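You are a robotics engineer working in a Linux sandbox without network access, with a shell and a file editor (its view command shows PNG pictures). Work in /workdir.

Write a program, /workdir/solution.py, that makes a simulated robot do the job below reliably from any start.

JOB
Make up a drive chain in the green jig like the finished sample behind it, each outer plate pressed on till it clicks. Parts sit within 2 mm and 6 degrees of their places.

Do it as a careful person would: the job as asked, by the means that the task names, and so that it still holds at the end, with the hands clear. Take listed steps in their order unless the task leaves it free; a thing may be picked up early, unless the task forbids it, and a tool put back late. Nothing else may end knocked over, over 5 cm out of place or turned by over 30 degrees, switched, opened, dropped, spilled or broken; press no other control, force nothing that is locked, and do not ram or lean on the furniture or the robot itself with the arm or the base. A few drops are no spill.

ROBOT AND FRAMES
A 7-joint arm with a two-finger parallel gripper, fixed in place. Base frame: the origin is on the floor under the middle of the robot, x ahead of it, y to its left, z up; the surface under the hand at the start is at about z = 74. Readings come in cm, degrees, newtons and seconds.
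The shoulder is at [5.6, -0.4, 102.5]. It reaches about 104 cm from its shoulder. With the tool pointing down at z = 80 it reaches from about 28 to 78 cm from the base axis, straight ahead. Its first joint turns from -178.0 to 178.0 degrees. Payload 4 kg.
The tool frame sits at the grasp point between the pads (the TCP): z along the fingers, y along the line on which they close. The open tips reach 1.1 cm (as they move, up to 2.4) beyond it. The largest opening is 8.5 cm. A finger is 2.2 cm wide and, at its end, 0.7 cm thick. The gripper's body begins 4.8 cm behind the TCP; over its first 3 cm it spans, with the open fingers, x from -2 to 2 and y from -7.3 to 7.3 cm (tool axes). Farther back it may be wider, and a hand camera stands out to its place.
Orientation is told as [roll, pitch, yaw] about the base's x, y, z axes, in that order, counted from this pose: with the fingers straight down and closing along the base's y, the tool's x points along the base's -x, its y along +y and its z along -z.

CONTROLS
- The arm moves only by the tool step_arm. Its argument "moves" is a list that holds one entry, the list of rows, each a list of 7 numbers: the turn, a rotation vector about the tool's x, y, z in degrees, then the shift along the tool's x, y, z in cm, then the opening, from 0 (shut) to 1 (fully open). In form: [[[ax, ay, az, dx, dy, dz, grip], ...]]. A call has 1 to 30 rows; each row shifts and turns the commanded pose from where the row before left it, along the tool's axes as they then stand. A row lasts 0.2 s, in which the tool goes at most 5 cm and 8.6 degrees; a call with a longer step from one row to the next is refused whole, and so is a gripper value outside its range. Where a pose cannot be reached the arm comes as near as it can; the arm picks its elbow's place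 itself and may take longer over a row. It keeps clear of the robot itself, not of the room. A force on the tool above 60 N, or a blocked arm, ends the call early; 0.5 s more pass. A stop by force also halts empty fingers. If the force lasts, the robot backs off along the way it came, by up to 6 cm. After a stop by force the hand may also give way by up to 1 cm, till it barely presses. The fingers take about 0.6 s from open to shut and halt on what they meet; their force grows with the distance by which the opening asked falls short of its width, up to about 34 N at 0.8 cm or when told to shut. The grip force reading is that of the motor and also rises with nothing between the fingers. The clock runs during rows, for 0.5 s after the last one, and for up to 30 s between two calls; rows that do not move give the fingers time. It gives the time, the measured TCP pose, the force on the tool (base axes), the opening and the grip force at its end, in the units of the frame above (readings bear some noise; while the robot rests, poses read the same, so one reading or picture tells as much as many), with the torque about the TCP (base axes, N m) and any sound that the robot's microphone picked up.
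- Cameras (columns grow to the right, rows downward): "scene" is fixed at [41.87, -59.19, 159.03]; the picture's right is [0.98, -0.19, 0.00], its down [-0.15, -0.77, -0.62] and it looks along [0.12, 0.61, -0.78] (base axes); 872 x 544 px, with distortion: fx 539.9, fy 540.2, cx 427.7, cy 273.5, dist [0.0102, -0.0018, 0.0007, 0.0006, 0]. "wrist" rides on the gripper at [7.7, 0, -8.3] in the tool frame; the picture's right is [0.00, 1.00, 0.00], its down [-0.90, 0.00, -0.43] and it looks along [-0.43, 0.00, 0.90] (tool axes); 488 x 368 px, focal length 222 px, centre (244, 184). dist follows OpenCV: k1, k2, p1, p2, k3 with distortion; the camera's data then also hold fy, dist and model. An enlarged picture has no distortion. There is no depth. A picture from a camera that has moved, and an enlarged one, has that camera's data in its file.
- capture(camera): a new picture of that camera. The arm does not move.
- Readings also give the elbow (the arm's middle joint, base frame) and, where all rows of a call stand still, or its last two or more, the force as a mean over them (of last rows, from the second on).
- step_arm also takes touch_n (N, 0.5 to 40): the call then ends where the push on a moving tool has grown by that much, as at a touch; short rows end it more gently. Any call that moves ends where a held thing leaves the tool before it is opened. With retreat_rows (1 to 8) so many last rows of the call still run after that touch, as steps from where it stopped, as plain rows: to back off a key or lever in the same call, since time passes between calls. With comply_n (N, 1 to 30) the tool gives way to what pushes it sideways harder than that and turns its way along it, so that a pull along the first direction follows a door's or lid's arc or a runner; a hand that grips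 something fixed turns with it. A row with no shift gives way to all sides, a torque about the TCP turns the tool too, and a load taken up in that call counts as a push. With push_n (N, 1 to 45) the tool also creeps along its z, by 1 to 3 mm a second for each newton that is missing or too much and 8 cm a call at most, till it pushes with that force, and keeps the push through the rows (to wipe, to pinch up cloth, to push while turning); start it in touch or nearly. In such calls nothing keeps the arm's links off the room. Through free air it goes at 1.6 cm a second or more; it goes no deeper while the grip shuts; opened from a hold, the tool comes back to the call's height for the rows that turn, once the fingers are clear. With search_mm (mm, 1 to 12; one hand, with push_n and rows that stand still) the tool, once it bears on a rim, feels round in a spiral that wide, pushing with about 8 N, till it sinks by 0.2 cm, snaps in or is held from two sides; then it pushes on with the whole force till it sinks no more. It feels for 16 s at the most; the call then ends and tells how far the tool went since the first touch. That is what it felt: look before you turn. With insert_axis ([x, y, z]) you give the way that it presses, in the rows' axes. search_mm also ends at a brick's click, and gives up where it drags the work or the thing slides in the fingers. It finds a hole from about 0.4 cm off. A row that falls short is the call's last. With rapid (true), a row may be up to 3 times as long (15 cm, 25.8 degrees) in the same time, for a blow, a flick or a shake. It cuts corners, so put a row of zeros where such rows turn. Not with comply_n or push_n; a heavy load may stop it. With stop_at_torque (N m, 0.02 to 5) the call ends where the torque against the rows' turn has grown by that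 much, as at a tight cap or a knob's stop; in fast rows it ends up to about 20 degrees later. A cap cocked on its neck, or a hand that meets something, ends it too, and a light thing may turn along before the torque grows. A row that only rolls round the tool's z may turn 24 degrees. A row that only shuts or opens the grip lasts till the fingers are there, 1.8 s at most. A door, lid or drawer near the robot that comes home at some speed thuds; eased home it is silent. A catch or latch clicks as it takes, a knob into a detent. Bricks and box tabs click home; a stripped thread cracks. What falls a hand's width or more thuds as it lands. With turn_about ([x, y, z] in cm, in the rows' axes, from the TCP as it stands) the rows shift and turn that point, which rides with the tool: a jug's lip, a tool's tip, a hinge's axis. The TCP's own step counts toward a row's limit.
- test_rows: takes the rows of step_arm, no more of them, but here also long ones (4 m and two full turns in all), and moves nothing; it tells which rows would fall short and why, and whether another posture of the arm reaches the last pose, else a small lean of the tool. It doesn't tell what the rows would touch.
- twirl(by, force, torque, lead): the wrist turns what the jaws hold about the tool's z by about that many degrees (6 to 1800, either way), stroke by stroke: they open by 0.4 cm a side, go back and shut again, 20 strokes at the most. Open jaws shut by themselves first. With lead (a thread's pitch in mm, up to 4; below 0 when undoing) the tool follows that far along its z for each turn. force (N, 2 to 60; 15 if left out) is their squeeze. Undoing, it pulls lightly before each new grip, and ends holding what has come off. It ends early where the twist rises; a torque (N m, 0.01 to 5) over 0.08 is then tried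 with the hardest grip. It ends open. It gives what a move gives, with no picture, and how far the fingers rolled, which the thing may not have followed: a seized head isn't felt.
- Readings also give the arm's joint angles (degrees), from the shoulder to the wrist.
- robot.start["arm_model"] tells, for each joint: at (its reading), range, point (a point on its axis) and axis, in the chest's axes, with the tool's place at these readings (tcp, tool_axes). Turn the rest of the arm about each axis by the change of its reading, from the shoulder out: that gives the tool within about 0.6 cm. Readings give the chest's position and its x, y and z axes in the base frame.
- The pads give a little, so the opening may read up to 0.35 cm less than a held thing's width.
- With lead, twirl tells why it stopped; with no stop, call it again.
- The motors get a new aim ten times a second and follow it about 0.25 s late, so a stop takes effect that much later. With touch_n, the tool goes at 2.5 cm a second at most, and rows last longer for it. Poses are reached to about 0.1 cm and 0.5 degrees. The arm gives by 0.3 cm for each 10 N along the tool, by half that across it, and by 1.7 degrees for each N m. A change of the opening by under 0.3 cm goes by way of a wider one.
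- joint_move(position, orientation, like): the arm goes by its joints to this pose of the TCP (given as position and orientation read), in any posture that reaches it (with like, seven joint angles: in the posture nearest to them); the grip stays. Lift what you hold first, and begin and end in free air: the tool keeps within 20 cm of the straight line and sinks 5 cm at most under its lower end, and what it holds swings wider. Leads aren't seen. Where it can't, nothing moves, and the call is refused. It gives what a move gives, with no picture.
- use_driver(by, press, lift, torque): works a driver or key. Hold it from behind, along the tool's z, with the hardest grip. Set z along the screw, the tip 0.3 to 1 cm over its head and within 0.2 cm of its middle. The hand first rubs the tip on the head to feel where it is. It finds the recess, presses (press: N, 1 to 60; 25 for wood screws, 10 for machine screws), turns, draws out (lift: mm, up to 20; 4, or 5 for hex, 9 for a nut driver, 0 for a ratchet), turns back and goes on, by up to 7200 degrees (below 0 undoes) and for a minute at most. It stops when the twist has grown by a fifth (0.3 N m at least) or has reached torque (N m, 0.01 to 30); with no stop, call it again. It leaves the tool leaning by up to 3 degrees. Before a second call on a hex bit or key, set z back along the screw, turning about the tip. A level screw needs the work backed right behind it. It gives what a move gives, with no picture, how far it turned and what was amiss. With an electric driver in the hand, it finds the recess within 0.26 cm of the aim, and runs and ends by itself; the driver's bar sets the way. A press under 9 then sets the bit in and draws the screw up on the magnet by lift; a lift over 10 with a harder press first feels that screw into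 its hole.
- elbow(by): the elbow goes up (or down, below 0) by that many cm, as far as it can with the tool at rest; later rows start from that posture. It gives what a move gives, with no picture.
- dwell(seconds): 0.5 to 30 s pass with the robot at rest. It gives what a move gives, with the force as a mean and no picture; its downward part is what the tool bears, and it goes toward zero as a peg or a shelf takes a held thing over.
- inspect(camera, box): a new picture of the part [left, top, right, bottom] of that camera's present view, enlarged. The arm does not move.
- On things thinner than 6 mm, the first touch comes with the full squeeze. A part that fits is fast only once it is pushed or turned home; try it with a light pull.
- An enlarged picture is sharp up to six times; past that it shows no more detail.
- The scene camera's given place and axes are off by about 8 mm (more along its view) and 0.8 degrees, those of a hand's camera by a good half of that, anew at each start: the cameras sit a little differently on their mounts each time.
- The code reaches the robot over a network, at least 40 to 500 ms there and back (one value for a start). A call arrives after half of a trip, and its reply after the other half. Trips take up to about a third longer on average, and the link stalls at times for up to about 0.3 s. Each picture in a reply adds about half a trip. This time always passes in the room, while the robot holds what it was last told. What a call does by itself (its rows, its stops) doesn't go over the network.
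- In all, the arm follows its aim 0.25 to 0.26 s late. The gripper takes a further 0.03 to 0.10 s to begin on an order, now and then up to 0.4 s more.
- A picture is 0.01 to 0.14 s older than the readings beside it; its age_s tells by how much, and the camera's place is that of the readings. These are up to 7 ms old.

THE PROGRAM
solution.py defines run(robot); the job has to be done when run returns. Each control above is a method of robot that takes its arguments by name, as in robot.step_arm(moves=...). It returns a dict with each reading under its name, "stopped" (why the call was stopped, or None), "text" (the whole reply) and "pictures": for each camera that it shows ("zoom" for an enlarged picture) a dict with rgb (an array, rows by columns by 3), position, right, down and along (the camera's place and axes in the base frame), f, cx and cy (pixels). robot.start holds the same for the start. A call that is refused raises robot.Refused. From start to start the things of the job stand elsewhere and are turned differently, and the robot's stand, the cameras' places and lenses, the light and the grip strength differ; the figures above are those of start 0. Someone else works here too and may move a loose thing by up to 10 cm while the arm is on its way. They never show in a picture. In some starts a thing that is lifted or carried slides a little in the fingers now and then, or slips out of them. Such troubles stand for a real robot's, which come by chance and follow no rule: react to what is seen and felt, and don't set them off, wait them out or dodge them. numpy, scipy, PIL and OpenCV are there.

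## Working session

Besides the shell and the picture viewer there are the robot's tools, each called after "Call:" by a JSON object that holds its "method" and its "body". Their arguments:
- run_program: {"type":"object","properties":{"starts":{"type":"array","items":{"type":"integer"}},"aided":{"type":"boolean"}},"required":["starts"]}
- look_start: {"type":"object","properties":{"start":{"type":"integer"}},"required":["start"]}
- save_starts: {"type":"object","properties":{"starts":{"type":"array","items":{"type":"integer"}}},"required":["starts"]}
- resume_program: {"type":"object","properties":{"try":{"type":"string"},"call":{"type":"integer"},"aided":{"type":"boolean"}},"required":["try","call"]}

Start 0 reads:
time: 0.0
position: [45.98, 1.77, 105.5]
orientation: [0.0, -0.1, -0.1]
force: [0.5, 0.0, 0.1]
wrist_torque: [-0.01, -0.01, -0.03]
grip_width: 8.53
grip_force: 0.1
joint angles: [-46.0, 44.0, -95.9, 88.6, 43.9, 95.1, 132.7]
elbow: [25.12, -21.51, 133.14]
chest position: [0.01, 0.02, 102.48]
chest axes: [[1.0, 0.0, 0.0], [0.0, 1.0, 0.0], [0.0, 0.0, 1.0]]
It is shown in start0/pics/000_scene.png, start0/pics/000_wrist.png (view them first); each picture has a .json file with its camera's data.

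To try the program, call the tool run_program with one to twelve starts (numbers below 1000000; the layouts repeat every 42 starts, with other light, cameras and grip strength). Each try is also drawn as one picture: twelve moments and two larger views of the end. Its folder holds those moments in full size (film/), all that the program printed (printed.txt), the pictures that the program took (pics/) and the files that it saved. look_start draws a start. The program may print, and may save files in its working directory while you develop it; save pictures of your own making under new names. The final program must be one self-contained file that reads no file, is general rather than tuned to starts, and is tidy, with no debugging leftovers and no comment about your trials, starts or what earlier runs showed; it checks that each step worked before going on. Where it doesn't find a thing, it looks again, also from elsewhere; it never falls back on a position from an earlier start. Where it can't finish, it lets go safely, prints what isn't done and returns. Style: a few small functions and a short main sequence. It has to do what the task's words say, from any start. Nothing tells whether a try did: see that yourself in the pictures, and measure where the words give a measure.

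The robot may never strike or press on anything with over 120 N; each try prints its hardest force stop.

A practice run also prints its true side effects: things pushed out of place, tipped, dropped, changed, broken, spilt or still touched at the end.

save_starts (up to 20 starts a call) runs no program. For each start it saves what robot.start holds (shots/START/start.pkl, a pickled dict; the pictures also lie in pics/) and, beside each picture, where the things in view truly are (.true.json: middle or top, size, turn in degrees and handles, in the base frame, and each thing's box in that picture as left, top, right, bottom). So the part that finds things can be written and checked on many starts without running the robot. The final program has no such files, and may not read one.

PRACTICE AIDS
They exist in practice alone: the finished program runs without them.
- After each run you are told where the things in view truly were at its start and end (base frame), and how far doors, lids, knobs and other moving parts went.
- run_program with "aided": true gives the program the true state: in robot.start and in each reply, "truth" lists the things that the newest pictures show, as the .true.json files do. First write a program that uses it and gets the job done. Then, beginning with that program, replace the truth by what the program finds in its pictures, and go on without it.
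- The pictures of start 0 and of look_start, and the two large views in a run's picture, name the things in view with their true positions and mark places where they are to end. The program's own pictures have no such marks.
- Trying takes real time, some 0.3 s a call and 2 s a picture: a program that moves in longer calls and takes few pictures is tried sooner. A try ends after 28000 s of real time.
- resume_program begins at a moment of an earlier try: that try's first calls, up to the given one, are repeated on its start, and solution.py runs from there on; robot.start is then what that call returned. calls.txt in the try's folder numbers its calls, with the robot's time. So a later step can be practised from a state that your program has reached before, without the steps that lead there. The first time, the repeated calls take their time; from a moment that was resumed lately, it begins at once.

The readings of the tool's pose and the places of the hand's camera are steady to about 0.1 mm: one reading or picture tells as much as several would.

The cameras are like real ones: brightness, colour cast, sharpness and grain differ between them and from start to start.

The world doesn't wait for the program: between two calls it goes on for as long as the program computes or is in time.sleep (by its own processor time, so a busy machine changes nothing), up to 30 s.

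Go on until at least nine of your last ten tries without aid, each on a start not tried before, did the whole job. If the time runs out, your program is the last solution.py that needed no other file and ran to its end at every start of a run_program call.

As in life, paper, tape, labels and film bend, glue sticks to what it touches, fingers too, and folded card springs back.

```bash
cd /workdir; ls -laR . | head -50; cat start0/pics/*.json; nproc; free -g; python3 -c "import cv2, scipy, numpy; print(cv2.__version__, scipy.__version__, numpy.__version__)"
```

```text
.:
total 16
drwxr-xr-x  4 agent agent 4096 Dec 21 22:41 .
drwxr-xr-x 22 root  root  4096 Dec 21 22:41 ..
drwxr-xr-x  2 agent agent 4096 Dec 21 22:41 pics
drwxr-xr-x  3 agent agent 4096 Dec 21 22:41 start0

./pics:
total 8
drwxr-xr-x 2 agent agent 4096 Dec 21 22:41 .
drwxr-xr-x 4 agent agent 4096 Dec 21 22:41 ..

./start0:
total 12
drwxr-xr-x 3 agent agent 4096 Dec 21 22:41 .
drwxr-xr-x 4 agent agent 4096 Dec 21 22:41 ..
drwxr-xr-x 2 agent agent 4096 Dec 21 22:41 pics

./start0/pics:
total 860
drwxr-xr-x 2 agent agent   4096 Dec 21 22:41 .
drwxr-xr-x 3 agent agent   4096 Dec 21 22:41 ..
-rw-r--r-- 1 agent agent    274 Jan  1  1970 000_scene.json
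-rw-r--r-- 1 agent agent 610232 Jan  1  1970 000_scene.png
-rw-r--r-- 1 agent agent    194 Jan  1  1970 000_wrist.json
-rw-r--r-- 1 agent agent 251217 Jan  1  1970 000_wrist.png
{"position": [41.87, -59.19, 159.03], "right": [0.9816, -0.1908, 0.0], "down": [-0.149, -0.7669, -0.6243], "along": [0.1191, 0.6128, -0.7812], "f": 539.9, "cx": 427.7, "cy": 273.5, "fy": 540.2, "dist": [0.0102, -0.0018, 0.0007, 0.0006, 0], "model": "radial", "age_s": 0.042}{"position": [38.25, 1.77, 113.84], "right": [0.0014, 1.0, -0.0008], "down": [0.9026, -0.0009, 0.4305], "along": [0.4305, -0.0013, -0.9026], "f": 221.7, "cx": 244.0, "cy": 184.0, "age_s": 0.035}2
               total        used        free      shared  buff/cache   available
Mem:               3           0           3           0           0           3
Swap:              0           0           0
4.12.0 1.16.1 2.3.5
```

View /workdir/start0/pics/000_scene.png

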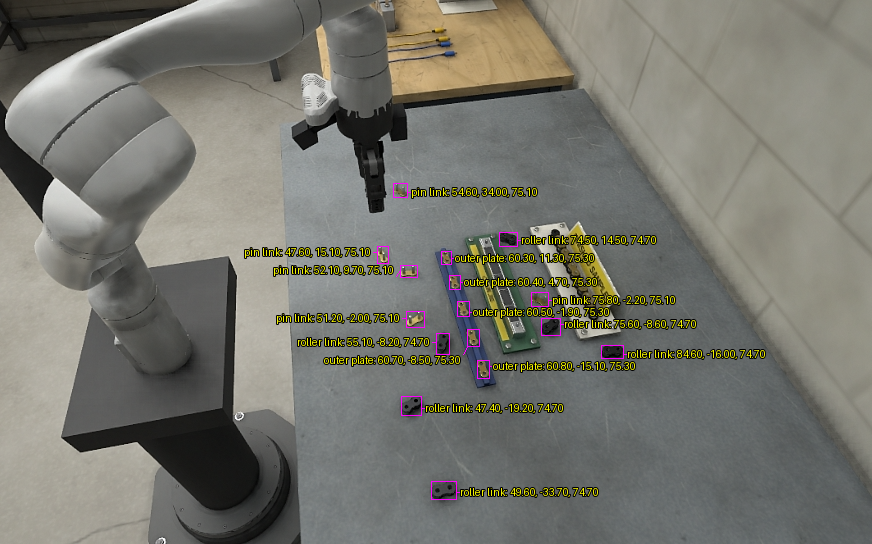

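View /workdir/start0/pics/000_wrist.png

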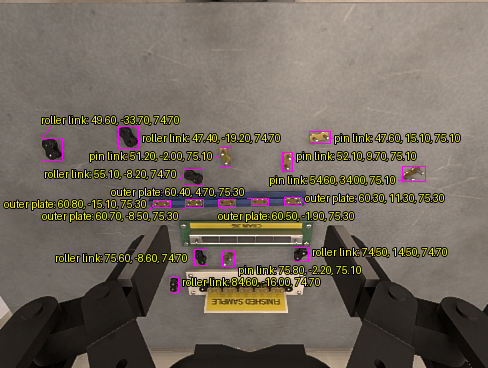

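Call:
{"method": "save_starts", "body": {"starts": [0,1,2,3,4,5,6,7,8,9,10,11,12,13,14,15,16,17,18,19]}}

```text
shots/0: start.pkl, pics/000_scene.true.json, pics/000_wrist.true.json
shots/1: start.pkl, pics/000_scene.true.json, pics/000_wrist.true.json
shots/2: start.pkl, pics/000_scene.true.json, pics/000_wrist.true.json
shots/3: start.pkl, pics/000_scene.true.json, pics/000_wrist.true.json
shots/4: start.pkl, pics/000_scene.true.json, pics/000_wrist.true.json
shots/5: start.pkl, pics/000_scene.true.json, pics/000_wrist.true.json
shots/6: start.pkl, pics/000_scene.true.json, pics/000_wrist.true.json
shots/7: start.pkl, pics/000_scene.true.json, pics/000_wrist.true.json
shots/8: start.pkl, pics/000_scene.true.json, pics/000_wrist.true.json
shots/9: start.pkl, pics/000_scene.true.json, pics/000_wrist.true.json
shots/10: start.pkl, pics/000_scene.true.json, pics/000_wrist.true.json
shots/11: start.pkl, pics/000_scene.true.json, pics/000_wrist.true.json
shots/12: start.pkl, pics/000_scene.true.json, pics/000_wrist.true.json
shots/13: start.pkl, pics/000_scene.true.json, pics/000_wrist.true.json
shots/14: start.pkl, pics/000_scene.true.json, pics/000_wrist.true.json
shots/15: start.pkl, pics/000_scene.true.json, pics/000_wrist.true.json
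shots/16: start.pkl, pics/000_scene.true.json, pics/000_wrist.true.json
shots/17: start.pkl, pics/000_scene.true.json, pics/000_wrist.true.json
shots/18: start.pkl, pics/000_scene.true.json, pics/000_wrist.true.json
shots/19: start.pkl, pics/000_scene.true.json, pics/000_wrist.true.json
```

```bash
cd /workdir; ls -la shots/0 shots/0/pics; cat shots/0/pics/000_scene.true.json; echo; python3 -c "
import pickle
d=pickle.load(open('shots/0/start.pkl','rb'))
for k,v in d.items():
    if k=='pictures':
        for c,p in v.items():
            print(c,{a:(b if a!='rgb' else b.shape) for a,b in p.items()})
    else: print(k,':',v)
"
```

```text
shots/0:
total 1932
drwxr-xr-x  3 agent agent    4096 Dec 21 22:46 .
drwxr-xr-x 22 agent agent    4096 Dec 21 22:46 ..
drwxr-xr-x  2 agent agent    4096 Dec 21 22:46 pics
-rw-r--r--  1 agent agent 1964646 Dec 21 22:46 start.pkl

shots/0/pics:
total 860
drwxr-xr-x 2 agent agent   4096 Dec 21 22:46 .
drwxr-xr-x 3 agent agent   4096 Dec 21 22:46 ..
-rw-r--r-- 1 agent agent    274 Jan  1  1970 000_scene.json
-rw-r--r-- 1 agent agent 611677 Jan  1  1970 000_scene.png
-rw-r--r-- 1 agent agent   2609 Jan  1  1970 000_scene.true.json
-rw-r--r-- 1 agent agent    194 Jan  1  1970 000_wrist.json
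-rw-r--r-- 1 agent agent 238450 Jan  1  1970 000_wrist.png
-rw-r--r-- 1 agent agent   2607 Jan  1  1970 000_wrist.true.json
{"time_s": 0.0, "things": [{"name": "pin link", "centre": [52.1, 9.7, 75.1], "size": [3.5, 1.6, 2.2], "yaw": -7.0, "tilt": 0, "foot_top_z": [74.0, 76.2], "box": [400, 265, 417, 277]}, {"name": "pin link", "centre": [75.8, -2.2, 75.1], "size": [3.5, 1.6, 2.2], "yaw": 140.0, "tilt": 0, "foot_top_z": [74.0, 76.2], "box": [531, 292, 548, 306]}, {"name": "pin link", "centre": [51.2, -2.0, 75.1], "size": [3.5, 1.6, 2.2], "yaw": -161.0, "tilt": 0, "foot_top_z": [74.0, 76.2], "box": [406, 311, 424, 327]}, {"name": "pin link", "centre": [54.6, 34.0, 75.1], "size": [3.5, 1.6, 2.2], "yaw": 133.0, "tilt": 0, "foot_top_z": [74.0, 76.2], "box": [393, 183, 407, 197]}, {"name": "pin link", "centre": [47.6, 15.1, 75.1], "size": [3.5, 1.6, 2.2], "yaw": 104.0, "tilt": 0, "foot_top_z": [74.0, 76.2], "box": [377, 246, 388, 263]}, {"name": "roller link", "centre": [55.1, -8.2, 74.7], "size": [3.7, 1.8, 1.4], "yaw": -120.0, "tilt": 0, "foot_top_z": [74.0, 75.4], "box": [436, 333, 449, 354]}, {"name": "roller link", "centre": [75.6, -8.6, 74.7], "size": [3.7, 1.8, 1.4], "yaw": -156.0, "tilt": 0, "foot_top_z": [74.0, 75.4], "box": [541, 318, 560, 335]}, {"name": "roller link", "centre": [84.6, -16.0, 74.7], "size": [3.7, 1.8, 1.4], "yaw": -7.0, "tilt": 0, "foot_top_z": [74.0, 75.4], "box": [601, 345, 623, 358]}, {"name": "roller link", "centre": [47.4, -19.2, 74.7], "size": [3.7, 1.8, 1.4], "yaw": -156.0, "tilt": 0, "foot_top_z": [74.0, 75.4], "box": [401, 396, 421, 415]}, {"name": "roller link", "centre": [49.6, -33.7, 74.7], "size": [3.7, 1.8, 1.4], "yaw": -177.0, "tilt": 0, "foot_top_z": [74.0, 75.4], "box": [431, 481, 456, 499]}, {"name": "roller link", "centre": [74.5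, 14.5, 74.7], "size": [3.7, 1.8, 1.4], "yaw": 141.0, "tilt": 0, "foot_top_z": [74.0, 75.4], "box": [499, 232, 517, 246]}, {"name": "outer plate", "centre": [60.3, 11.3, 75.3], "size": [3.5, 1.6, 0.2], "yaw": -89.0, "tilt": 0, "foot_top_z": [75.2, 75.4], "box": [441, 251, 451, 264]}, {"name": "outer plate", "centre": [60.4, 4.7, 75.3], "size": [3.5, 1.6, 0.2], "yaw": -89.0, "tilt": 0, "foot_top_z": [75.2, 75.4], "box": [449, 275, 460, 289]}, {"name": "outer plate", "centre": [60.5, -1.9, 75.3], "size": [3.5, 1.6, 0.2], "yaw": -89.0, "tilt": 0, "foot_top_z": [75.2, 75.4], "box": [457, 301, 469, 316]}, {"name": "outer plate", "centre": [60.7, -8.5, 75.3], "size": [3.5, 1.6, 0.2], "yaw": -89.0, "tilt": 0, "foot_top_z": [75.2, 75.4], "box": [467, 329, 479, 346]}, {"name": "outer plate", "centre": [60.8, -15.1, 75.3], "size": [3.5, 1.6, 0.2], "yaw": -89.0, "tilt": 0, "foot_top_z": [75.2, 75.4], "box": [477, 360, 489, 378]}]}
stopped : None
text : time: 0.0
position: [45.98, 1.77, 105.5]
orientation: [0.0, -0.1, -0.1]
force: [0.5, 0.0, 0.1]
wrist_torque: [-0.01, -0.01, -0.03]
grip_width: 8.53
grip_force: 0.1
joint angles: [-46.0, 44.0, -95.9, 88.6, 43.9, 95.1, 132.7]
elbow: [25.12, -21.51, 133.14]
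chest position: [0.01, 0.02, 102.48]
chest axes: [[1.0, 0.0, 0.0], [0.0, 1.0, 0.0], [0.0, 0.0, 1.0]]
time : 0.0
position : [45.98, 1.77, 105.5]
orientation : [0.0, -0.1, -0.1]
force : [0.5, 0.0, 0.1]
wrist_torque : [-0.01, -0.01, -0.03]
grip_width : 8.53
grip_force : 0.1
joint angles : [-46.0, 44.0, -95.9, 88.6, 43.9, 95.1, 132.7]
elbow : [25.12, -21.51, 133.14]
chest position : [0.01, 0.02, 102.48]
chest axes : [[1.0, 0.0, 0.0], [0.0, 1.0, 0.0], [0.0, 0.0, 1.0]]
scene {'position': array([ 41.87, -59.19, 159.03]), 'right': array([ 0.9816, -0.1908,  0.    ]), 'down': array([-0.149 , -0.7669, -0.6243]), 'along': array([ 0.1191,  0.6128, -0.7812]), 'f': 539.9, 'cx': 427.7, 'cy': 273.5, 'fy': 540.2, 'dist': array([ 0.0102, -0.0018,  0.0007,  0.0006,  0.    ]), 'model': 'radial', 'age_s': 0.042, 'rgb': (544, 872, 3)}
wrist {'position': array([ 38.25,   1.77, 113.84]), 'right': array([ 1.4e-03,  1.0e+00, -8.0e-04]), 'down': array([ 9.026e-01, -9.000e-04,  4.305e-01]), 'along': array([ 0.4305, -0.0013, -0.9026]), 'f': 221.7, 'cx': 244.0, 'cy': 184.0, 'age_s': 0.035, 'rgb': (368, 488, 3)}
arm_model : {'at': [-45.98, 43.96, -95.9, 88.58, 43.92, 95.07, 132.66], 'range': [[-175.0, 175.0], [-126.0, 126.0], [-175.0, 175.0], [2.0, 145.0], [-175.0, 175.0], [-117.0, 117.0], [-175.0, 175.0]], 'point': [[6.0, 0.0, -12.84], [5.61, -0.37, 0.0], [15.3, -11.32, 15.14], [25.09, -21.54, 30.73], [38.81, -6.0, 33.03], [45.95, 1.76, 33.97], [45.95, 1.78, 17.23]], 'axis': [[0.0, 0.0, 1.0], [0.7191, 0.6949, 0.0], [-0.4824, 0.4992, -0.7198], [-0.5715, 0.4434, 0.6905], [-0.6756, -0.7318, -0.0893], [-0.7347, 0.6783, -0.0005], [-0.001, -0.0003, 1.0]], 'slides': [False, False, False, False, False, False, False], 'tcp': [45.97, 1.78, 3.02], 'tool_axes': [[-1.0, 0.001, -0.001], [0.001, 1.0, 0.0003], [0.001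, 0.0003, -1.0]]}
```

```bash
cd /workdir; mkdir -p v; python3 -c "
import pickle, cv2, numpy as np, json
ims=[]
for s in range(20):
    d=pickle.load(open(f'shots/{s}/start.pkl','rb'))
    ims.append(d['pictures']['wrist']['rgb'][:,:,::-1])
    t=json.load(open(f'shots/{s}/pics/000_scene.true.json'))['things']
    from collections import Counter
    print(s,d['position'],d['orientation'],dict(Counter(x['name'] for x in t)), set((x['name'],tuple(x['size']),tuple(x['foot_top_z']),x['tilt']) for x in t), d['pictures']['scene']['position'])
for k in range(2):
    cv2.imwrite(f'v/w{k}.png',np.vstack([np.hstack(ims[k*9+i*3:k*9+i*3+3]) for i in range(3)]))
d=pickle.load(open(f'shots/0/start.pkl','rb'))
cv2.imwrite('v/s0.png',cv2.resize(d['pictures']['scene']['rgb'][180:420,360:660,::-1],None,fx=4,fy=4,interpolation=cv2.INTER_CUBIC))
"
```

```text
0 [45.98, 1.77, 105.5] [0.0, -0.1, -0.1] {'pin link': 5, 'roller link': 6, 'outer plate': 5} {('pin link', (3.5, 1.6, 2.2), (74.0, 76.2), 0), ('outer plate', (3.5, 1.6, 0.2), (75.2, 75.4), 0), ('roller link', (3.7, 1.8, 1.4), (74.0, 75.4), 0)} [ 41.87 -59.19 159.03]
1 [51.32, -17.83, 104.7] [0.0, 0.0, 0.0] {'pin link': 5, 'roller link': 6, 'outer plate': 5} {('pin link', (3.5, 1.6, 2.2), (74.0, 76.2), 0), ('outer plate', (3.5, 1.6, 0.2), (75.2, 75.4), 0), ('roller link', (3.7, 1.8, 1.4), (74.0, 75.4), 0)} [  7.51  44.22 154.94]
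2 [17.49, 33.3, 109.14] [0.0, 0.0, 0.0] {'pin link': 5, 'roller link': 6, 'outer plate': 5} {('pin link', (3.5, 1.6, 2.2), (74.0, 76.2), 0), ('outer plate', (3.5, 1.6, 0.2), (75.2, 75.4), 0), ('roller link', (3.7, 1.8, 1.4), (74.0, 75.4), 0)} [ 67.51 -41.98 134.81]
3 [45.65, 5.41, 106.98] [0.0, 0.0, 0.0] {'pin link': 5, 'roller link': 6, 'outer plate': 5} {('pin link', (3.5, 1.6, 2.2), (74.0, 76.2), 0), ('outer plate', (3.5, 1.6, 0.2), (75.2, 75.4), 0), ('roller link', (3.7, 1.8, 1.4), (74.0, 75.4), 0)} [ 30.66 -62.18 148.29]
4 [45.01, 30.44, 106.31] [0.0, 0.0, 0.0] {'pin link': 5, 'roller link': 6, 'outer plate': 5} {('pin link', (3.5, 1.6, 2.2), (74.0, 76.2), 0), ('outer plate', (3.5, 1.6, 0.2), (75.2, 75.4), 0), ('roller link', (3.7, 1.8, 1.4), (74.0, 75.4), 0)} [ 72.37  65.5  159.21]
5 [41.25, 20.01, 101.48] [0.0, 0.0, 0.0] {'pin link': 5, 'roller link': 6, 'outer plate': 5} {('pin link', (3.5, 1.6, 2.2), (74.0, 76.2), 0), ('outer plate', (3.5, 1.6, 0.2), (75.2, 75.4), 0), ('roller link', (3.7, 1.8, 1.4), (74.0, 75.4), 0)} [ 78.39  63.28 157.49]
6 [46.77, 3.87, 102.83] [0.0, 0.0, 0.0] {'pin link': 5, 'roller link': 6, 'outer plate': 5} {('pin link', (3.5, 1.6, 2.2), (74.0, 76.2), 0), ('outer plate', (3.5, 1.6, 0.2), (75.2, 75.4), 0), ('roller link', (3.7, 1.8, 1.4), (74.0, 75.4), 0)} [ 70.75  82.92 153.03]
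7 [43.54, 11.44, 109.7] [0.1, -0.1, 0.0] {'pin link': 5, 'roller link': 6, 'outer plate': 5} {('pin link', (3.5, 1.6, 2.2), (74.0, 76.2), 0), ('outer plate', (3.5, 1.6, 0.2), (75.2, 75.4), 0), ('roller link', (3.7, 1.8, 1.4), (74.0, 75.4), 0)} [ 45.03 -56.81 163.35]
8 [48.3, 24.91, 105.22] [0.0, 0.0, 0.0] {'pin link': 5, 'roller link': 6, 'outer plate': 5} {('pin link', (3.5, 1.6, 2.2), (74.0, 76.2), 0), ('outer plate', (3.5, 1.6, 0.2), (75.2, 75.4), 0), ('roller link', (3.7, 1.8, 1.4), (74.0, 75.4), 0)} [ 78.09 -53.86 151.13]
9 [45.61, -5.93, 105.61] [0.0, -0.1, -0.1] {'pin link': 5, 'roller link': 6, 'outer plate': 5} {('pin link', (3.5, 1.6, 2.2), (74.0, 76.2), 0), ('outer plate', (3.5, 1.6, 0.2), (75.2, 75.4), 0), ('roller link', (3.7, 1.8, 1.4), (74.0, 75.4), 0)} [ 88.9  -39.67 150.05]
10 [42.52, 28.92, 100.61] [0.0, 0.0, 0.0] {'pin link': 5, 'roller link': 6, 'outer plate': 5} {('pin link', (3.5, 1.6, 2.2), (74.0, 76.2), 0), ('outer plate', (3.5, 1.6, 0.2), (75.2, 75.4), 0), ('roller link', (3.7, 1.8, 1.4), (74.0, 75.4), 0)} [ 71.31  78.73 142.9 ]
11 [40.28, 22.15, 107.24] [0.0, 0.0, 0.0] {'pin link': 5, 'roller link': 6, 'outer plate': 5} {('pin link', (3.5, 1.6, 2.2), (74.0, 76.2), 0), ('outer plate', (3.5, 1.6, 0.2), (75.2, 75.4), 0), ('roller link', (3.7, 1.8, 1.4), (74.0, 75.4), 0)} [101.35  35.69 166.08]
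12 [46.37, 24.21, 107.73] [0.0, 0.0, 0.0] {'pin link': 5, 'roller link': 6, 'outer plate': 5} {('pin link', (3.5, 1.6, 2.2), (74.0, 76.2), 0), ('outer plate', (3.5, 1.6, 0.2), (75.2, 75.4), 0), ('roller link', (3.7, 1.8, 1.4), (74.0, 75.4), 0)} [ 62.9  -59.99 142.42]
13 [44.28, -12.41, 103.95] [0.0, 0.0, 0.0] {'pin link': 5, 'roller link': 6, 'outer plate': 5} {('pin link', (3.5, 1.6, 2.2), (74.0, 76.2), 0), ('outer plate', (3.5, 1.6, 0.2), (75.2, 75.4), 0), ('roller link', (3.7, 1.8, 1.4), (74.0, 75.4), 0)} [ 60.62  69.81 156.47]
14 [38.56, -30.35, 101.87] [0.0, 0.0, 0.0] {'pin link': 5, 'roller link': 6, 'outer plate': 5} {('pin link', (3.5, 1.6, 2.2), (74.0, 76.2), 0), ('outer plate', (3.5, 1.6, 0.2), (75.2, 75.4), 0), ('roller link', (3.7, 1.8, 1.4), (74.0, 75.4), 0)} [ 76.96  64.96 137.29]
15 [44.24, 12.51, 104.44] [0.0, 0.0, 0.0] {'pin link': 5, 'roller link': 6, 'outer plate': 5} {('pin link', (3.5, 1.6, 2.2), (74.0, 76.2), 0), ('outer plate', (3.5, 1.6, 0.2), (75.2, 75.4), 0), ('roller link', (3.7, 1.8, 1.4), (74.0, 75.4), 0)} [ 55.6  -56.92 141.65]
16 [47.09, 0.78, 107.58] [0.0, -0.1, 0.1] {'pin link': 5, 'roller link': 6, 'outer plate': 5} {('pin link', (3.5, 1.6, 2.2), (74.0, 76.2), 0), ('outer plate', (3.5, 1.6, 0.2), (75.2, 75.4), 0), ('roller link', (3.7, 1.8, 1.4), (74.0, 75.4), 0)} [ 14.69 -97.33 163.25]
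17 [37.57, 18.46, 107.6] [0.0, 0.0, 0.0] {'pin link': 5, 'roller link': 6, 'outer plate': 5} {('pin link', (3.5, 1.6, 2.2), (74.0, 76.2), 0), ('outer plate', (3.5, 1.6, 0.2), (75.2, 75.4), 0), ('roller link', (3.7, 1.8, 1.4), (74.0, 75.4), 0)} [ 83.9   76.12 152.15]
18 [44.71, 9.96, 109.77] [0.0, 0.0, 0.0] {'pin link': 5, 'roller link': 6, 'outer plate': 5} {('pin link', (3.5, 1.6, 2.2), (74.0, 76.2), 0), ('outer plate', (3.5, 1.6, 0.2), (75.2, 75.4), 0), ('roller link', (3.7, 1.8, 1.4), (74.0, 75.4), 0)} [  3.31  64.64 142.36]
19 [36.24, 28.32, 109.32] [0.0, 0.0, 0.0] {'pin link': 5, 'roller link': 6, 'outer plate': 5} {('pin link', (3.5, 1.6, 2.2), (74.0, 76.2), 0), ('outer plate', (3.5, 1.6, 0.2), (75.2, 75.4), 0), ('roller link', (3.7, 1.8, 1.4), (74.0, 75.4), 0)} [ 17.47 -71.2  137.99]
```

View /workdir/v/w0.png

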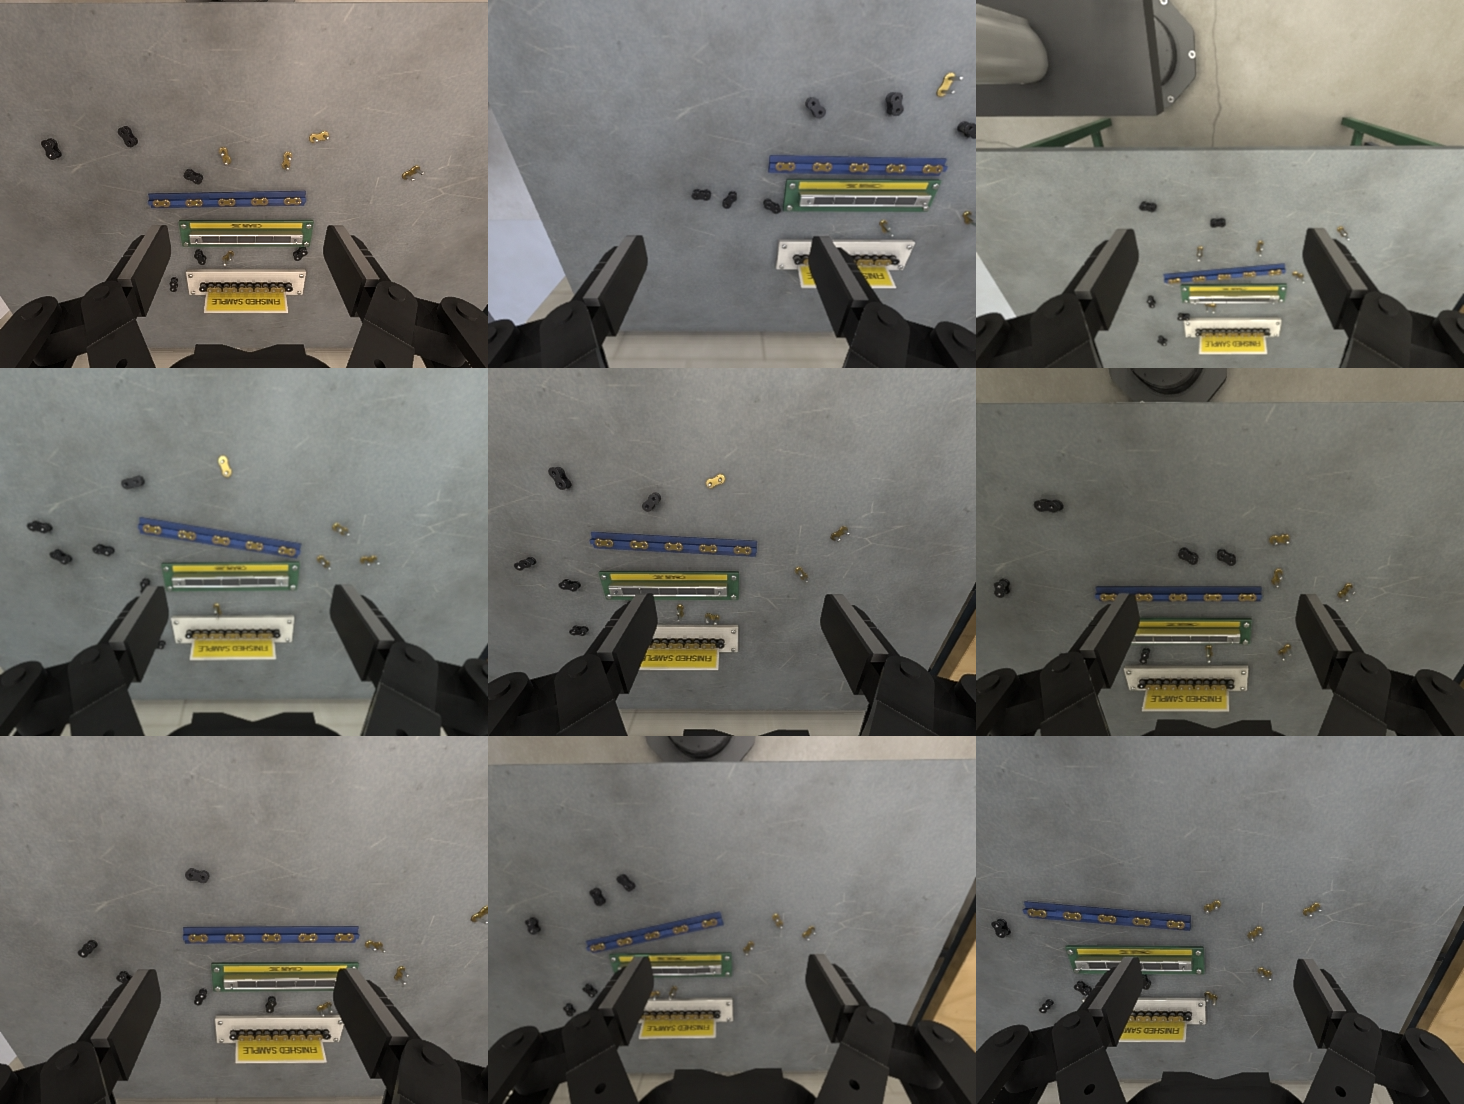

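View /workdir/v/s0.png

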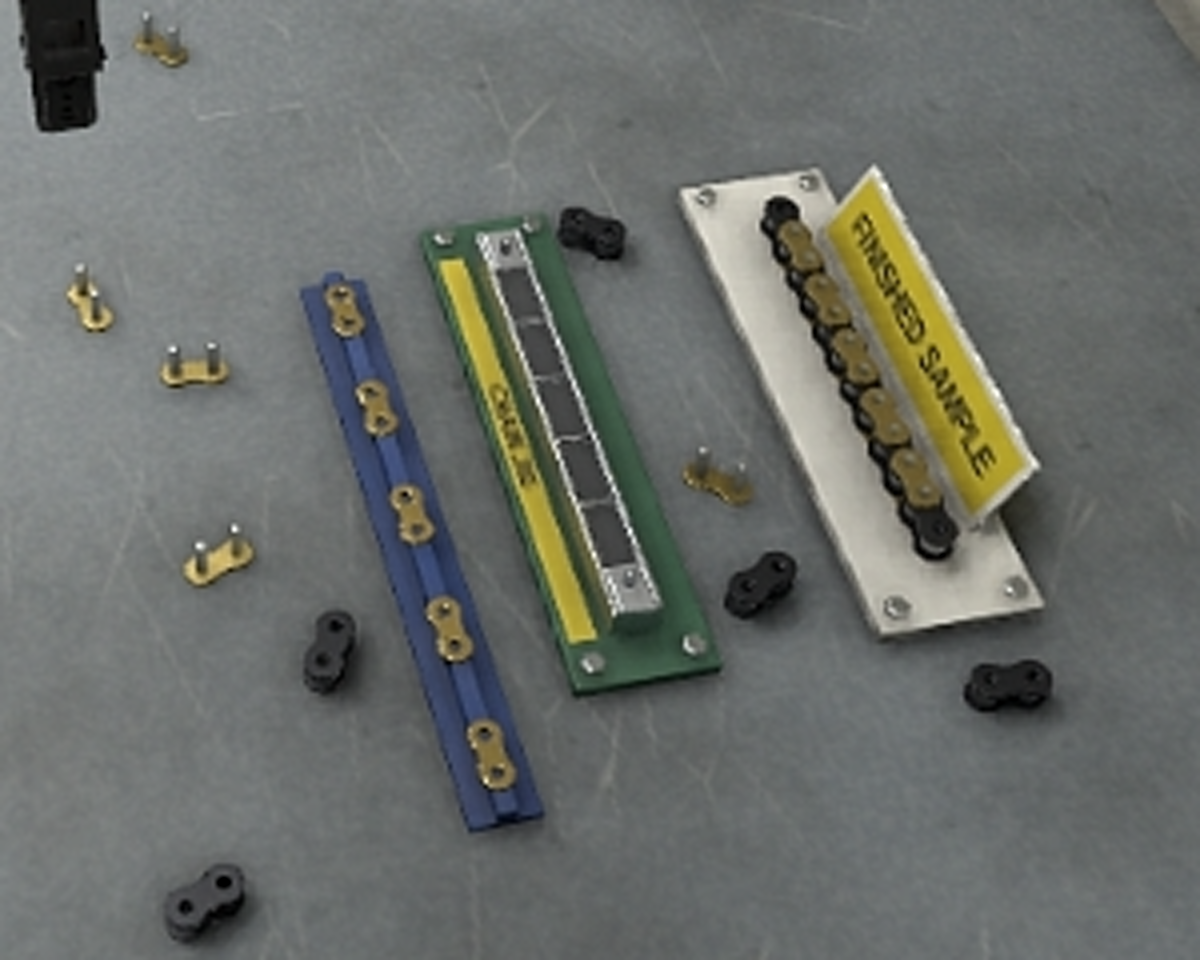

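Call:
{"method": "save_starts", "body": {"starts": [20,21,22,23,24,25,26,27,28,29,30,31,32,33,34,35,36,37,38,39]}}

```text
shots/20: start.pkl, pics/000_scene.true.json, pics/000_wrist.true.json
shots/21: start.pkl, pics/000_scene.true.json, pics/000_wrist.true.json
shots/22: start.pkl, pics/000_scene.true.json, pics/000_wrist.true.json
shots/23: start.pkl, pics/000_scene.true.json, pics/000_wrist.true.json
shots/24: start.pkl, pics/000_scene.true.json, pics/000_wrist.true.json
shots/25: start.pkl, pics/000_scene.true.json, pics/000_wrist.true.json
shots/26: start.pkl, pics/000_scene.true.json, pics/000_wrist.true.json
shots/27: start.pkl, pics/000_scene.true.json, pics/000_wrist.true.json
shots/28: start.pkl, pics/000_scene.true.json, pics/000_wrist.true.json
shots/29: start.pkl, pics/000_scene.true.json, pics/000_wrist.true.json
shots/30: start.pkl, pics/000_scene.true.json, pics/000_wrist.true.json
shots/31: start.pkl, pics/000_scene.true.json, pics/000_wrist.true.json
shots/32: start.pkl, pics/000_scene.true.json, pics/000_wrist.true.json
shots/33: start.pkl, pics/000_scene.true.json, pics/000_wrist.true.json
shots/34: start.pkl, pics/000_scene.true.json, pics/000_wrist.true.json
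shots/35: start.pkl, pics/000_scene.true.json, pics/000_wrist.true.json
shots/36: start.pkl, pics/000_scene.true.json, pics/000_wrist.true.json
shots/37: start.pkl, pics/000_scene.true.json, pics/000_wrist.true.json
shots/38: start.pkl, pics/000_scene.true.json, pics/000_wrist.true.json
shots/39: start.pkl, pics/000_scene.true.json, pics/000_wrist.true.json
```

```bash
cd /workdir; cat > solution.py <<'EOF'
import numpy as np, pickle
from scipy.spatial.transform import Rotation as Rot
R0 = np.diag([-1.0, 1.0, -1.0])
def rot_of(o): return Rot.from_euler('xyz', o, degrees=True).as_matrix() @ R0
class Arm:
    def __init__(s, robot):
        s.r = robot; s.last = robot.start
        s.p = np.array(robot.start['position']); s.R = rot_of(robot.start['orientation']); s.g = 1.0
    def go(s, p, o, g=None, **kw):
        g = s.g if g is None else g
        R = rot_of(o); p = np.array(p, float)
        rv = Rot.from_matrix(s.R.T @ R).as_rotvec()
        n = int(max(1, np.ceil(np.linalg.norm(p - s.p) / 4), np.ceil(np.degrees(np.linalg.norm(rv)) / 8)))
        rows = []; Rc = s.R
        for i in range(n):
            rows.append([*np.degrees(rv / n), *(Rc.T @ (p - s.p) / n), g])
            Rc = Rc @ Rot.from_rotvec(rv / n).as_matrix()
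        s.last = s.r.step_arm(moves=[[[float(x) for x in r] for r in rows]], **kw)
        s.p, s.R, s.g = p, R, g
        print('go', p, o, '->', s.last['text'].replace('\n', ' | '), list(s.last['pictures']))
        return s.last
def run(robot):
    a = Arm(robot)
    print(robot.start.get('truth'))
    def shots(boxes):
        r = robot.capture(camera='wrist'); print(r['text'], {k: v for k, v in r['pictures']['wrist'].items() if k != 'rgb'})
        for b in boxes:
            r = robot.inspect(camera='wrist', box=b)
            print(r['text'], {k: (v if k != 'rgb' else v.shape) for k, v in r['pictures']['zoom'].items()})
    a.go([68, -1, 82], [0, 0, 0])
    shots([[0, 0, 488, 368], [122, 92, 366, 276], [180, 150, 300, 240]])
    a.go([68, -9, 81], [0, 0, 0])
    shots([[122, 92, 366, 276]])
    a.go([68, -9, 84], [0, 0, 0])
    a.go([68, -1, 84], [0, 0, 90])
    shots([[122, 92, 366, 276]])
    a.go([61, -2, 80], [0, 0, 0])
    shots([[122, 122, 366, 306]])
    a.go([51.2, -2, 80], [0, 0, 0])
    shots([[162, 152, 326, 276]])
    a.go([55.1, -8.2, 80], [0, 0, 0])
    shots([[162, 152, 326, 276]])
    a.go([55.1, -8.2, 86], [0, 0, 0], 0.0)
    shots([[122, 122, 366, 306]])
    a.go([78, -2, 86], [0, 0, 0], 1.0)
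    shots([[122, 122, 366, 306]])
    r = robot.inspect(camera='scene', box=[450, 210, 640, 370])
EOF
```

```text
(no output)
```

Call:
{"method": "run_program", "body": {"starts": [0], "aided": true}}

```text
start 0: the program ran to its end; ended at 29 s after 28 calls; force stops 0; side effects: none; picture: runs/003_start0/film.png
truly, at the start (base frame, cm): pin link middle [52.1, 9.7, 75.1], turned -7.0 degrees; pin link middle [75.8, -2.2, 75.1], turned 140.0 degrees; pin link middle [51.2, -2.0, 75.1], turned -161.0 degrees; pin link middle [54.6, 34.0, 75.1], turned 133.0 degrees; pin link middle [47.6, 15.1, 75.1], turned 104.0 degrees; roller link middle [55.1, -8.2, 74.7], turned -120.0 degrees; roller link middle [75.6, -8.6, 74.7], turned -156.0 degrees; roller link middle [84.6, -16.0, 74.7], turned -7.0 degrees; roller link middle [47.4, -19.2, 74.7], turned -156.0 degrees; roller link middle [49.6, -33.7, 74.7], turned -177.0 degrees; roller link middle [74.5, 14.5, 74.7], turned 141.0 degrees; outer plate middle [60.3, 11.3, 75.3], turned -89.0 degrees; outer plate middle [60.4, 4.7, 75.3], turned -89.0 degrees; outer plate middle [60.5, -1.9, 75.3], turned -89.0 degrees; outer plate middle [60.7, -8.5, 75.3], turned -89.0 degrees; outer plate middle [60.8, -15.1, 75.3], turned -89.0 degrees
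truly, at the end (base frame, cm): pin link middle [52.1, 9.7, 75.1], turned -7.0 degrees; pin link middle [75.8, -2.2, 75.1], turned 140.0 degrees; pin link middle [51.2, -2.0, 75.1], turned -161.0 degrees; pin link middle [54.6, 34.0, 75.1], turned 133.0 degrees; roller link middle [55.1, -8.2, 74.7], turned -120.0 degrees; roller link middle [75.6, -8.6, 74.7], turned -156.0 degrees; roller link middle [84.6, -16.0, 74.7], turned -7.0 degrees; roller link middle [47.4, -19.2, 74.7], turned -156.0 degrees; roller link middle [49.6, -33.7, 74.7], turned -177.0 degrees; outer plate middle [60.3, 11.3, 75.3], turned -89.0 degrees; outer plate middle [60.4, 4.7, 75.3], turned -89.0 degrees; outer plate middle [60.5, -1.9, 75.3], turned -89.0 degrees; outer plate middle [60.7, -8.5, 75.3], turned -89.0 degrees; outer plate middle [60.8, -15.1, 75.3], turned -89.0 degrees; plate rail middle [60.5, -1.9, 74.6], turned -89.0 degrees
ight': array([ 0.9074,  0.4202, -0.0042]), 'down': array([ 0.3812, -0.8191,  0.4286]), 'along': array([ 0.1766, -0.3905, -0.9035]), 'f': 221.7, 'cx': 244.0, 'cy': 184.0, 'age_s': 0.039}
2.97 times; it has an f, cx and cy of its own {'position': array([52.99,  8.81, 88.66]), 'right': array([ 0.9073,  0.4205, -0.0045]), 'down': array([ 0.3815, -0.8187,  0.429 ]), 'along': array([ 0.1768, -0.3909, -0.9033]), 'f': 658.0, 'cx': 244.0, 'cy': 95.0, 'age_s': 0.025, 'rgb': (368, 488, 3)}
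go [55.1 -8.2 86. ] [0, 0, 0] -> time: 22.9 | position: [56.35, 1.74, 86.28] | orientation: [0.0, 0.1, -65.2] | force: [-0.9, -0.1, -0.5] | wrist_torque: [0.0, -0.02, 0.0] | grip_width: 0.02 | grip_force: 24.9 | joint angles: [-34.9, 73.1, -92.0, 88.4, 73.0, 92.4, 60.7] | elbow: [38.05, -23.93, 115.19] | joints allow a turn about the tool's z of: [340.0, -110.0] | chest position: [0.01, 0.02, 102.48] | chest axes: [[1.0, 0.0, 0.0], [0.0, 1.0, 0.0], [0.0, 0.0, 1.0]] []
taken {'position': array([53.07,  8.73, 94.63]), 'right': array([ 0.9073,  0.4204, -0.003 ]), 'down': array([ 0.3807, -0.8186,  0.4301]), 'along': array([ 0.1784, -0.3914, -0.9027]), 'f': 221.7, 'cx': 244.0, 'cy': 184.0, 'age_s': 0.054}
2.00 times; it has an f, cx and cy of its own {'position': array([53.07,  8.72, 94.61]), 'right': array([ 0.9074,  0.4203, -0.0031]), 'down': array([ 0.3807, -0.8188,  0.4297]), 'along': array([ 0.1781, -0.3911, -0.9029]), 'f': 443.5, 'cx': 244.0, 'cy': 124.0, 'age_s': 0.033, 'rgb': (368, 488, 3)}
go [78. -2. 86.] [0, 0, 0] -> time: 26.9 | position: [71.64, -16.46, 86.31] | orientation: [0.0, 0.1, -65.4] | force: [0.9, 0.1, 0.5] | wrist_torque: [-0.02, -0.03, -0.02] | grip_width: 8.54 | grip_force: 0.0 | joint angles: [-29.7, 77.6, -87.5, 37.8, 80.2, 98.3, 106.0] | elbow: [40.79, -21.21, 111.97] | joints allow a turn about the tool's z of: [280.0, -70.0] | chest position: [0.01, 0.02, 102.48] | chest axes: [[1.0, 0.0, 0.0], [0.0, 1.0, 0.0], [0.0, 0.0, 1.0]] []
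taken {'position': array([68.4 , -9.49, 94.68]), 'right': array([ 0.9092,  0.4163, -0.001 ]), 'down': array([ 0.3764, -0.8212,  0.4287]), 'along': array([ 0.1777, -0.3902, -0.9034]), 'f': 221.7, 'cx': 244.0, 'cy': 184.0, 'age_s': 0.048}
2.00 times; it has an f, cx and cy of its own {'position': array([68.4 , -9.49, 94.68]), 'right': array([ 0.9092,  0.4163, -0.0011]), 'down': array([ 0.3764, -0.8213,  0.4285]), 'along': array([ 0.1775, -0.39  , -0.9035]), 'f': 443.5, 'cx': 244.0, 'cy': 124.0, 'age_s': 0.05, 'rgb': (368, 488, 3)}
```

```bash
cd /workdir; ls -R runs/003_start0 | head -100; cut -c1-420 runs/003_start0/printed.txt | grep -v '^taken\|times;' ; cat runs/003_start0/calls.txt | cut -c1-200
```

```text
runs/003_start0:
calls.txt
film
film.png
pics
printed.txt
solution.py

runs/003_start0/film:
00_0s.png
01_0s.png
02_7s.png
03_7s.png
04_15s.png
05_15s.png
06_21s.png
07_21s.png
08_27s.png
09_27s.png
10_29s.png
11_29s.png

runs/003_start0/pics:
000_scene.json
000_scene.png
000_wrist.json
000_wrist.png
002_wrist.json
002_wrist.png
003_zoom.json
003_zoom.png
004_zoom.json
004_zoom.png
005_zoom.json
005_zoom.png
008_wrist.json
008_wrist.png
009_zoom.json
009_zoom.png
012_wrist.json
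012_wrist.png
013_zoom.json
013_zoom.png
016_wrist.json
016_wrist.png
017_zoom.json
017_zoom.png
019_wrist.json
019_wrist.png
020_zoom.json
020_zoom.png
023_wrist.json
023_wrist.png
024_zoom.json
024_zoom.png
026_wrist.json
026_wrist.png
027_zoom.json
027_zoom.png
030_wrist.json
030_wrist.png
031_zoom.json
031_zoom.png
032_zoom.json
032_zoom.png
[{'name': 'pin link', 'centre': [52.1, 9.7, 75.1], 'size': [3.5, 1.6, 2.2], 'yaw': -7.0, 'tilt': 0, 'foot_top_z': [74.0, 76.2]}, {'name': 'pin link', 'centre': [75.8, -2.2, 75.1], 'size': [3.5, 1.6, 2.2], 'yaw': 140.0, 'tilt': 0, 'foot_top_z': [74.0, 76.2]}, {'name': 'pin link', 'centre': [51.2, -2.0, 75.1], 'size': [3.5, 1.6, 2.2], 'yaw': -161.0, 'tilt': 0, 'foot_top_z': [74.0, 76.2]}, {'name': 'pin link', 'centre':
go [68. -1. 82.] [0, 0, 0] -> time: 2.6 | position: [67.78, -1.1, 81.92] | orientation: [0.1, 0.1, 0.0] | force: [-0.1, 0.9, -0.4] | wrist_torque: [-0.05, -0.02, -0.05] | grip_width: 8.53 | grip_force: 0.0 | joint angles: [-25.6, 72.6, -72.9, 62.1, 66.4, 83.9, 147.5] | elbow: [41.49, -17.91, 115.56] | joints allow a turn about the tool's z of: [360.0, -30.0] | chest position: [0.01, 0.02, 102.48] | chest axes: [[1.0,
go [68. -9. 81.] [0, 0, 0] -> time: 6.5 | position: [68.04, -9.04, 80.89] | orientation: [0.2, 0.0, 0.0] | force: [-0.2, 0.9, -1.0] | wrist_torque: [0.07, 0.03, -0.02] | grip_width: 8.53 | grip_force: 0.1 | joint angles: [-32.1, 74.1, -73.1, 60.0, 67.6, 83.8, 155.7] | elbow: [39.54, -21.88, 114.87] | joints allow a turn about the tool's z of: [360.0, -20.0] | chest position: [0.01, 0.02, 102.48] | chest axes: [[1.0, 
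go [68. -9. 84.] [0, 0, 0] -> time: 8.8 | position: [68.03, -9.09, 84.06] | orientation: [0.0, -0.1, 0.0] | force: [0.4, -0.4, -0.2] | wrist_torque: [0.03, -0.04, -0.01] | grip_width: 8.53 | grip_force: 0.0 | joint angles: [-31.8, 71.5, -73.6, 58.5, 65.7, 86.3, 156.7] | elbow: [39.21, -21.8, 116.29] | joints allow a turn about the tool's z of: [360.0, -20.0] | chest position: [0.01, 0.02, 102.48] | chest axes: [[1.0,
go [68. -1. 84.] [0, 0, 90] -> time: 10.7 | position: [67.92, -6.7, 83.97] | orientation: [0.1, -0.1, 24.6] | force: [-0.2, 0.2, -0.4] | wrist_torque: [-0.01, -0.01, -0.01] | grip_width: 8.53 | grip_force: 0.1 | joint angles: [-30.8, 80.0, -92.5, 59.6, 82.5, 97.1, 175.2] | elbow: [41.11, -21.91, 110.27] | out of reach, approached as far as the arm can: row 4 (row 4: joint 7 at its end (1 is at the shoulder); short by
go [61. -2. 80.] [0, 0, 0] -> time: 15.2 | position: [64.27, -0.84, 80.09] | orientation: [-0.2, 0.1, -65.3] | force: [0.4, 0.2, 0.8] | wrist_torque: [0.01, -0.02, 0.0] | grip_width: 8.53 | grip_force: 0.1 | joint angles: [-30.4, 80.0, -86.8, 72.5, 79.3, 90.2, 72.9] | elbow: [41.15, -21.54, 110.51] | joints allow a turn about the tool's z of: [320.0, -100.0] | chest position: [0.01, 0.02, 102.48] | chest axes: [[1.0,
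go [51.2 -2.  80. ] [0, 0, 0] -> time: 17.8 | position: [60.08, 7.67, 80.16] | orientation: [-0.2, -0.1, -65.2] | force: [0.2, -0.1, 0.3] | wrist_torque: [0.0, -0.01, 0.0] | grip_width: 8.53 | grip_force: 0.0 | joint angles: [-25.0, 78.7, -86.7, 81.7, 78.3, 88.6, 58.7] | elbow: [42.94, -18.41, 111.28] | joints allow a turn about the tool's z of: [320.0, -110.0] | chest position: [0.01, 0.02, 102.48] | chest axes: [[1
go [55.1 -8.2 80. ] [0, 0, 0] -> time: 20.4 | position: [56.18, 1.88, 80.31] | orientation: [0.0, 0.2, -65.1] | force: [-1.2, 0.0, -0.1] | wrist_torque: [-0.03, -0.04, 0.0] | grip_width: 8.53 | grip_force: 0.1 | joint angles: [-35.0, 78.2, -88.4, 91.9, 78.1, 87.9, 58.4] | elbow: [39.0, -24.74, 111.7] | joints allow a turn about the tool's z of: [340.0, -110.0] | chest position: [0.01, 0.03, 102.48] | chest axes: [[1.
go [55.1 -8.2 86. ] [0, 0, 0] -> time: 22.9 | position: [56.35, 1.74, 86.28] | orientation: [0.0, 0.1, -65.2] | force: [-0.9, -0.1, -0.5] | wrist_torque: [0.0, -0.02, 0.0] | grip_width: 0.02 | grip_force: 24.9 | joint angles: [-34.9, 73.1, -92.0, 88.4, 73.0, 92.4, 60.7] | elbow: [38.05, -23.93, 115.19] | joints allow a turn about the tool's z of: [340.0, -110.0] | chest position: [0.01, 0.02, 102.48] | chest axes: [[
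go [78. -2. 86.] [0, 0, 0] -> time: 26.9 | position: [71.64, -16.46, 86.31] | orientation: [0.0, 0.1, -65.4] | force: [0.9, 0.1, 0.5] | wrist_torque: [-0.02, -0.03, -0.02] | grip_width: 8.54 | grip_force: 0.0 | joint angles: [-29.7, 77.6, -87.5, 37.8, 80.2, 98.3, 106.0] | elbow: [40.79, -21.21, 111.97] | joints allow a turn about the tool's z of: [280.0, -70.0] | chest position: [0.01, 0.02, 102.48] | chest axes: [[1
1 2.6 s step_arm
2 3.0 s capture
3 3.6 s inspect
4 4.2 s inspect
5 4.8 s inspect
6 6.5 s step_arm
7 6.9 s capture
8 7.5 s inspect
9 8.8 s step_arm
10 10.7 s step_arm
11 11.1 s capture
12 11.7 s inspect
13 15.2 s step_arm
14 15.6 s capture
15 16.1 s inspect
16 17.8 s step_arm
17 18.2 s capture
18 18.9 s inspect
19 20.4 s step_arm
20 20.8 s capture
21 21.4 s inspect
22 22.9 s step_arm
23 23.3 s capture
24 23.9 s inspect
25 26.9 s step_arm
26 27.3 s capture
27 27.9 s inspect
28 28.5 s inspect
```

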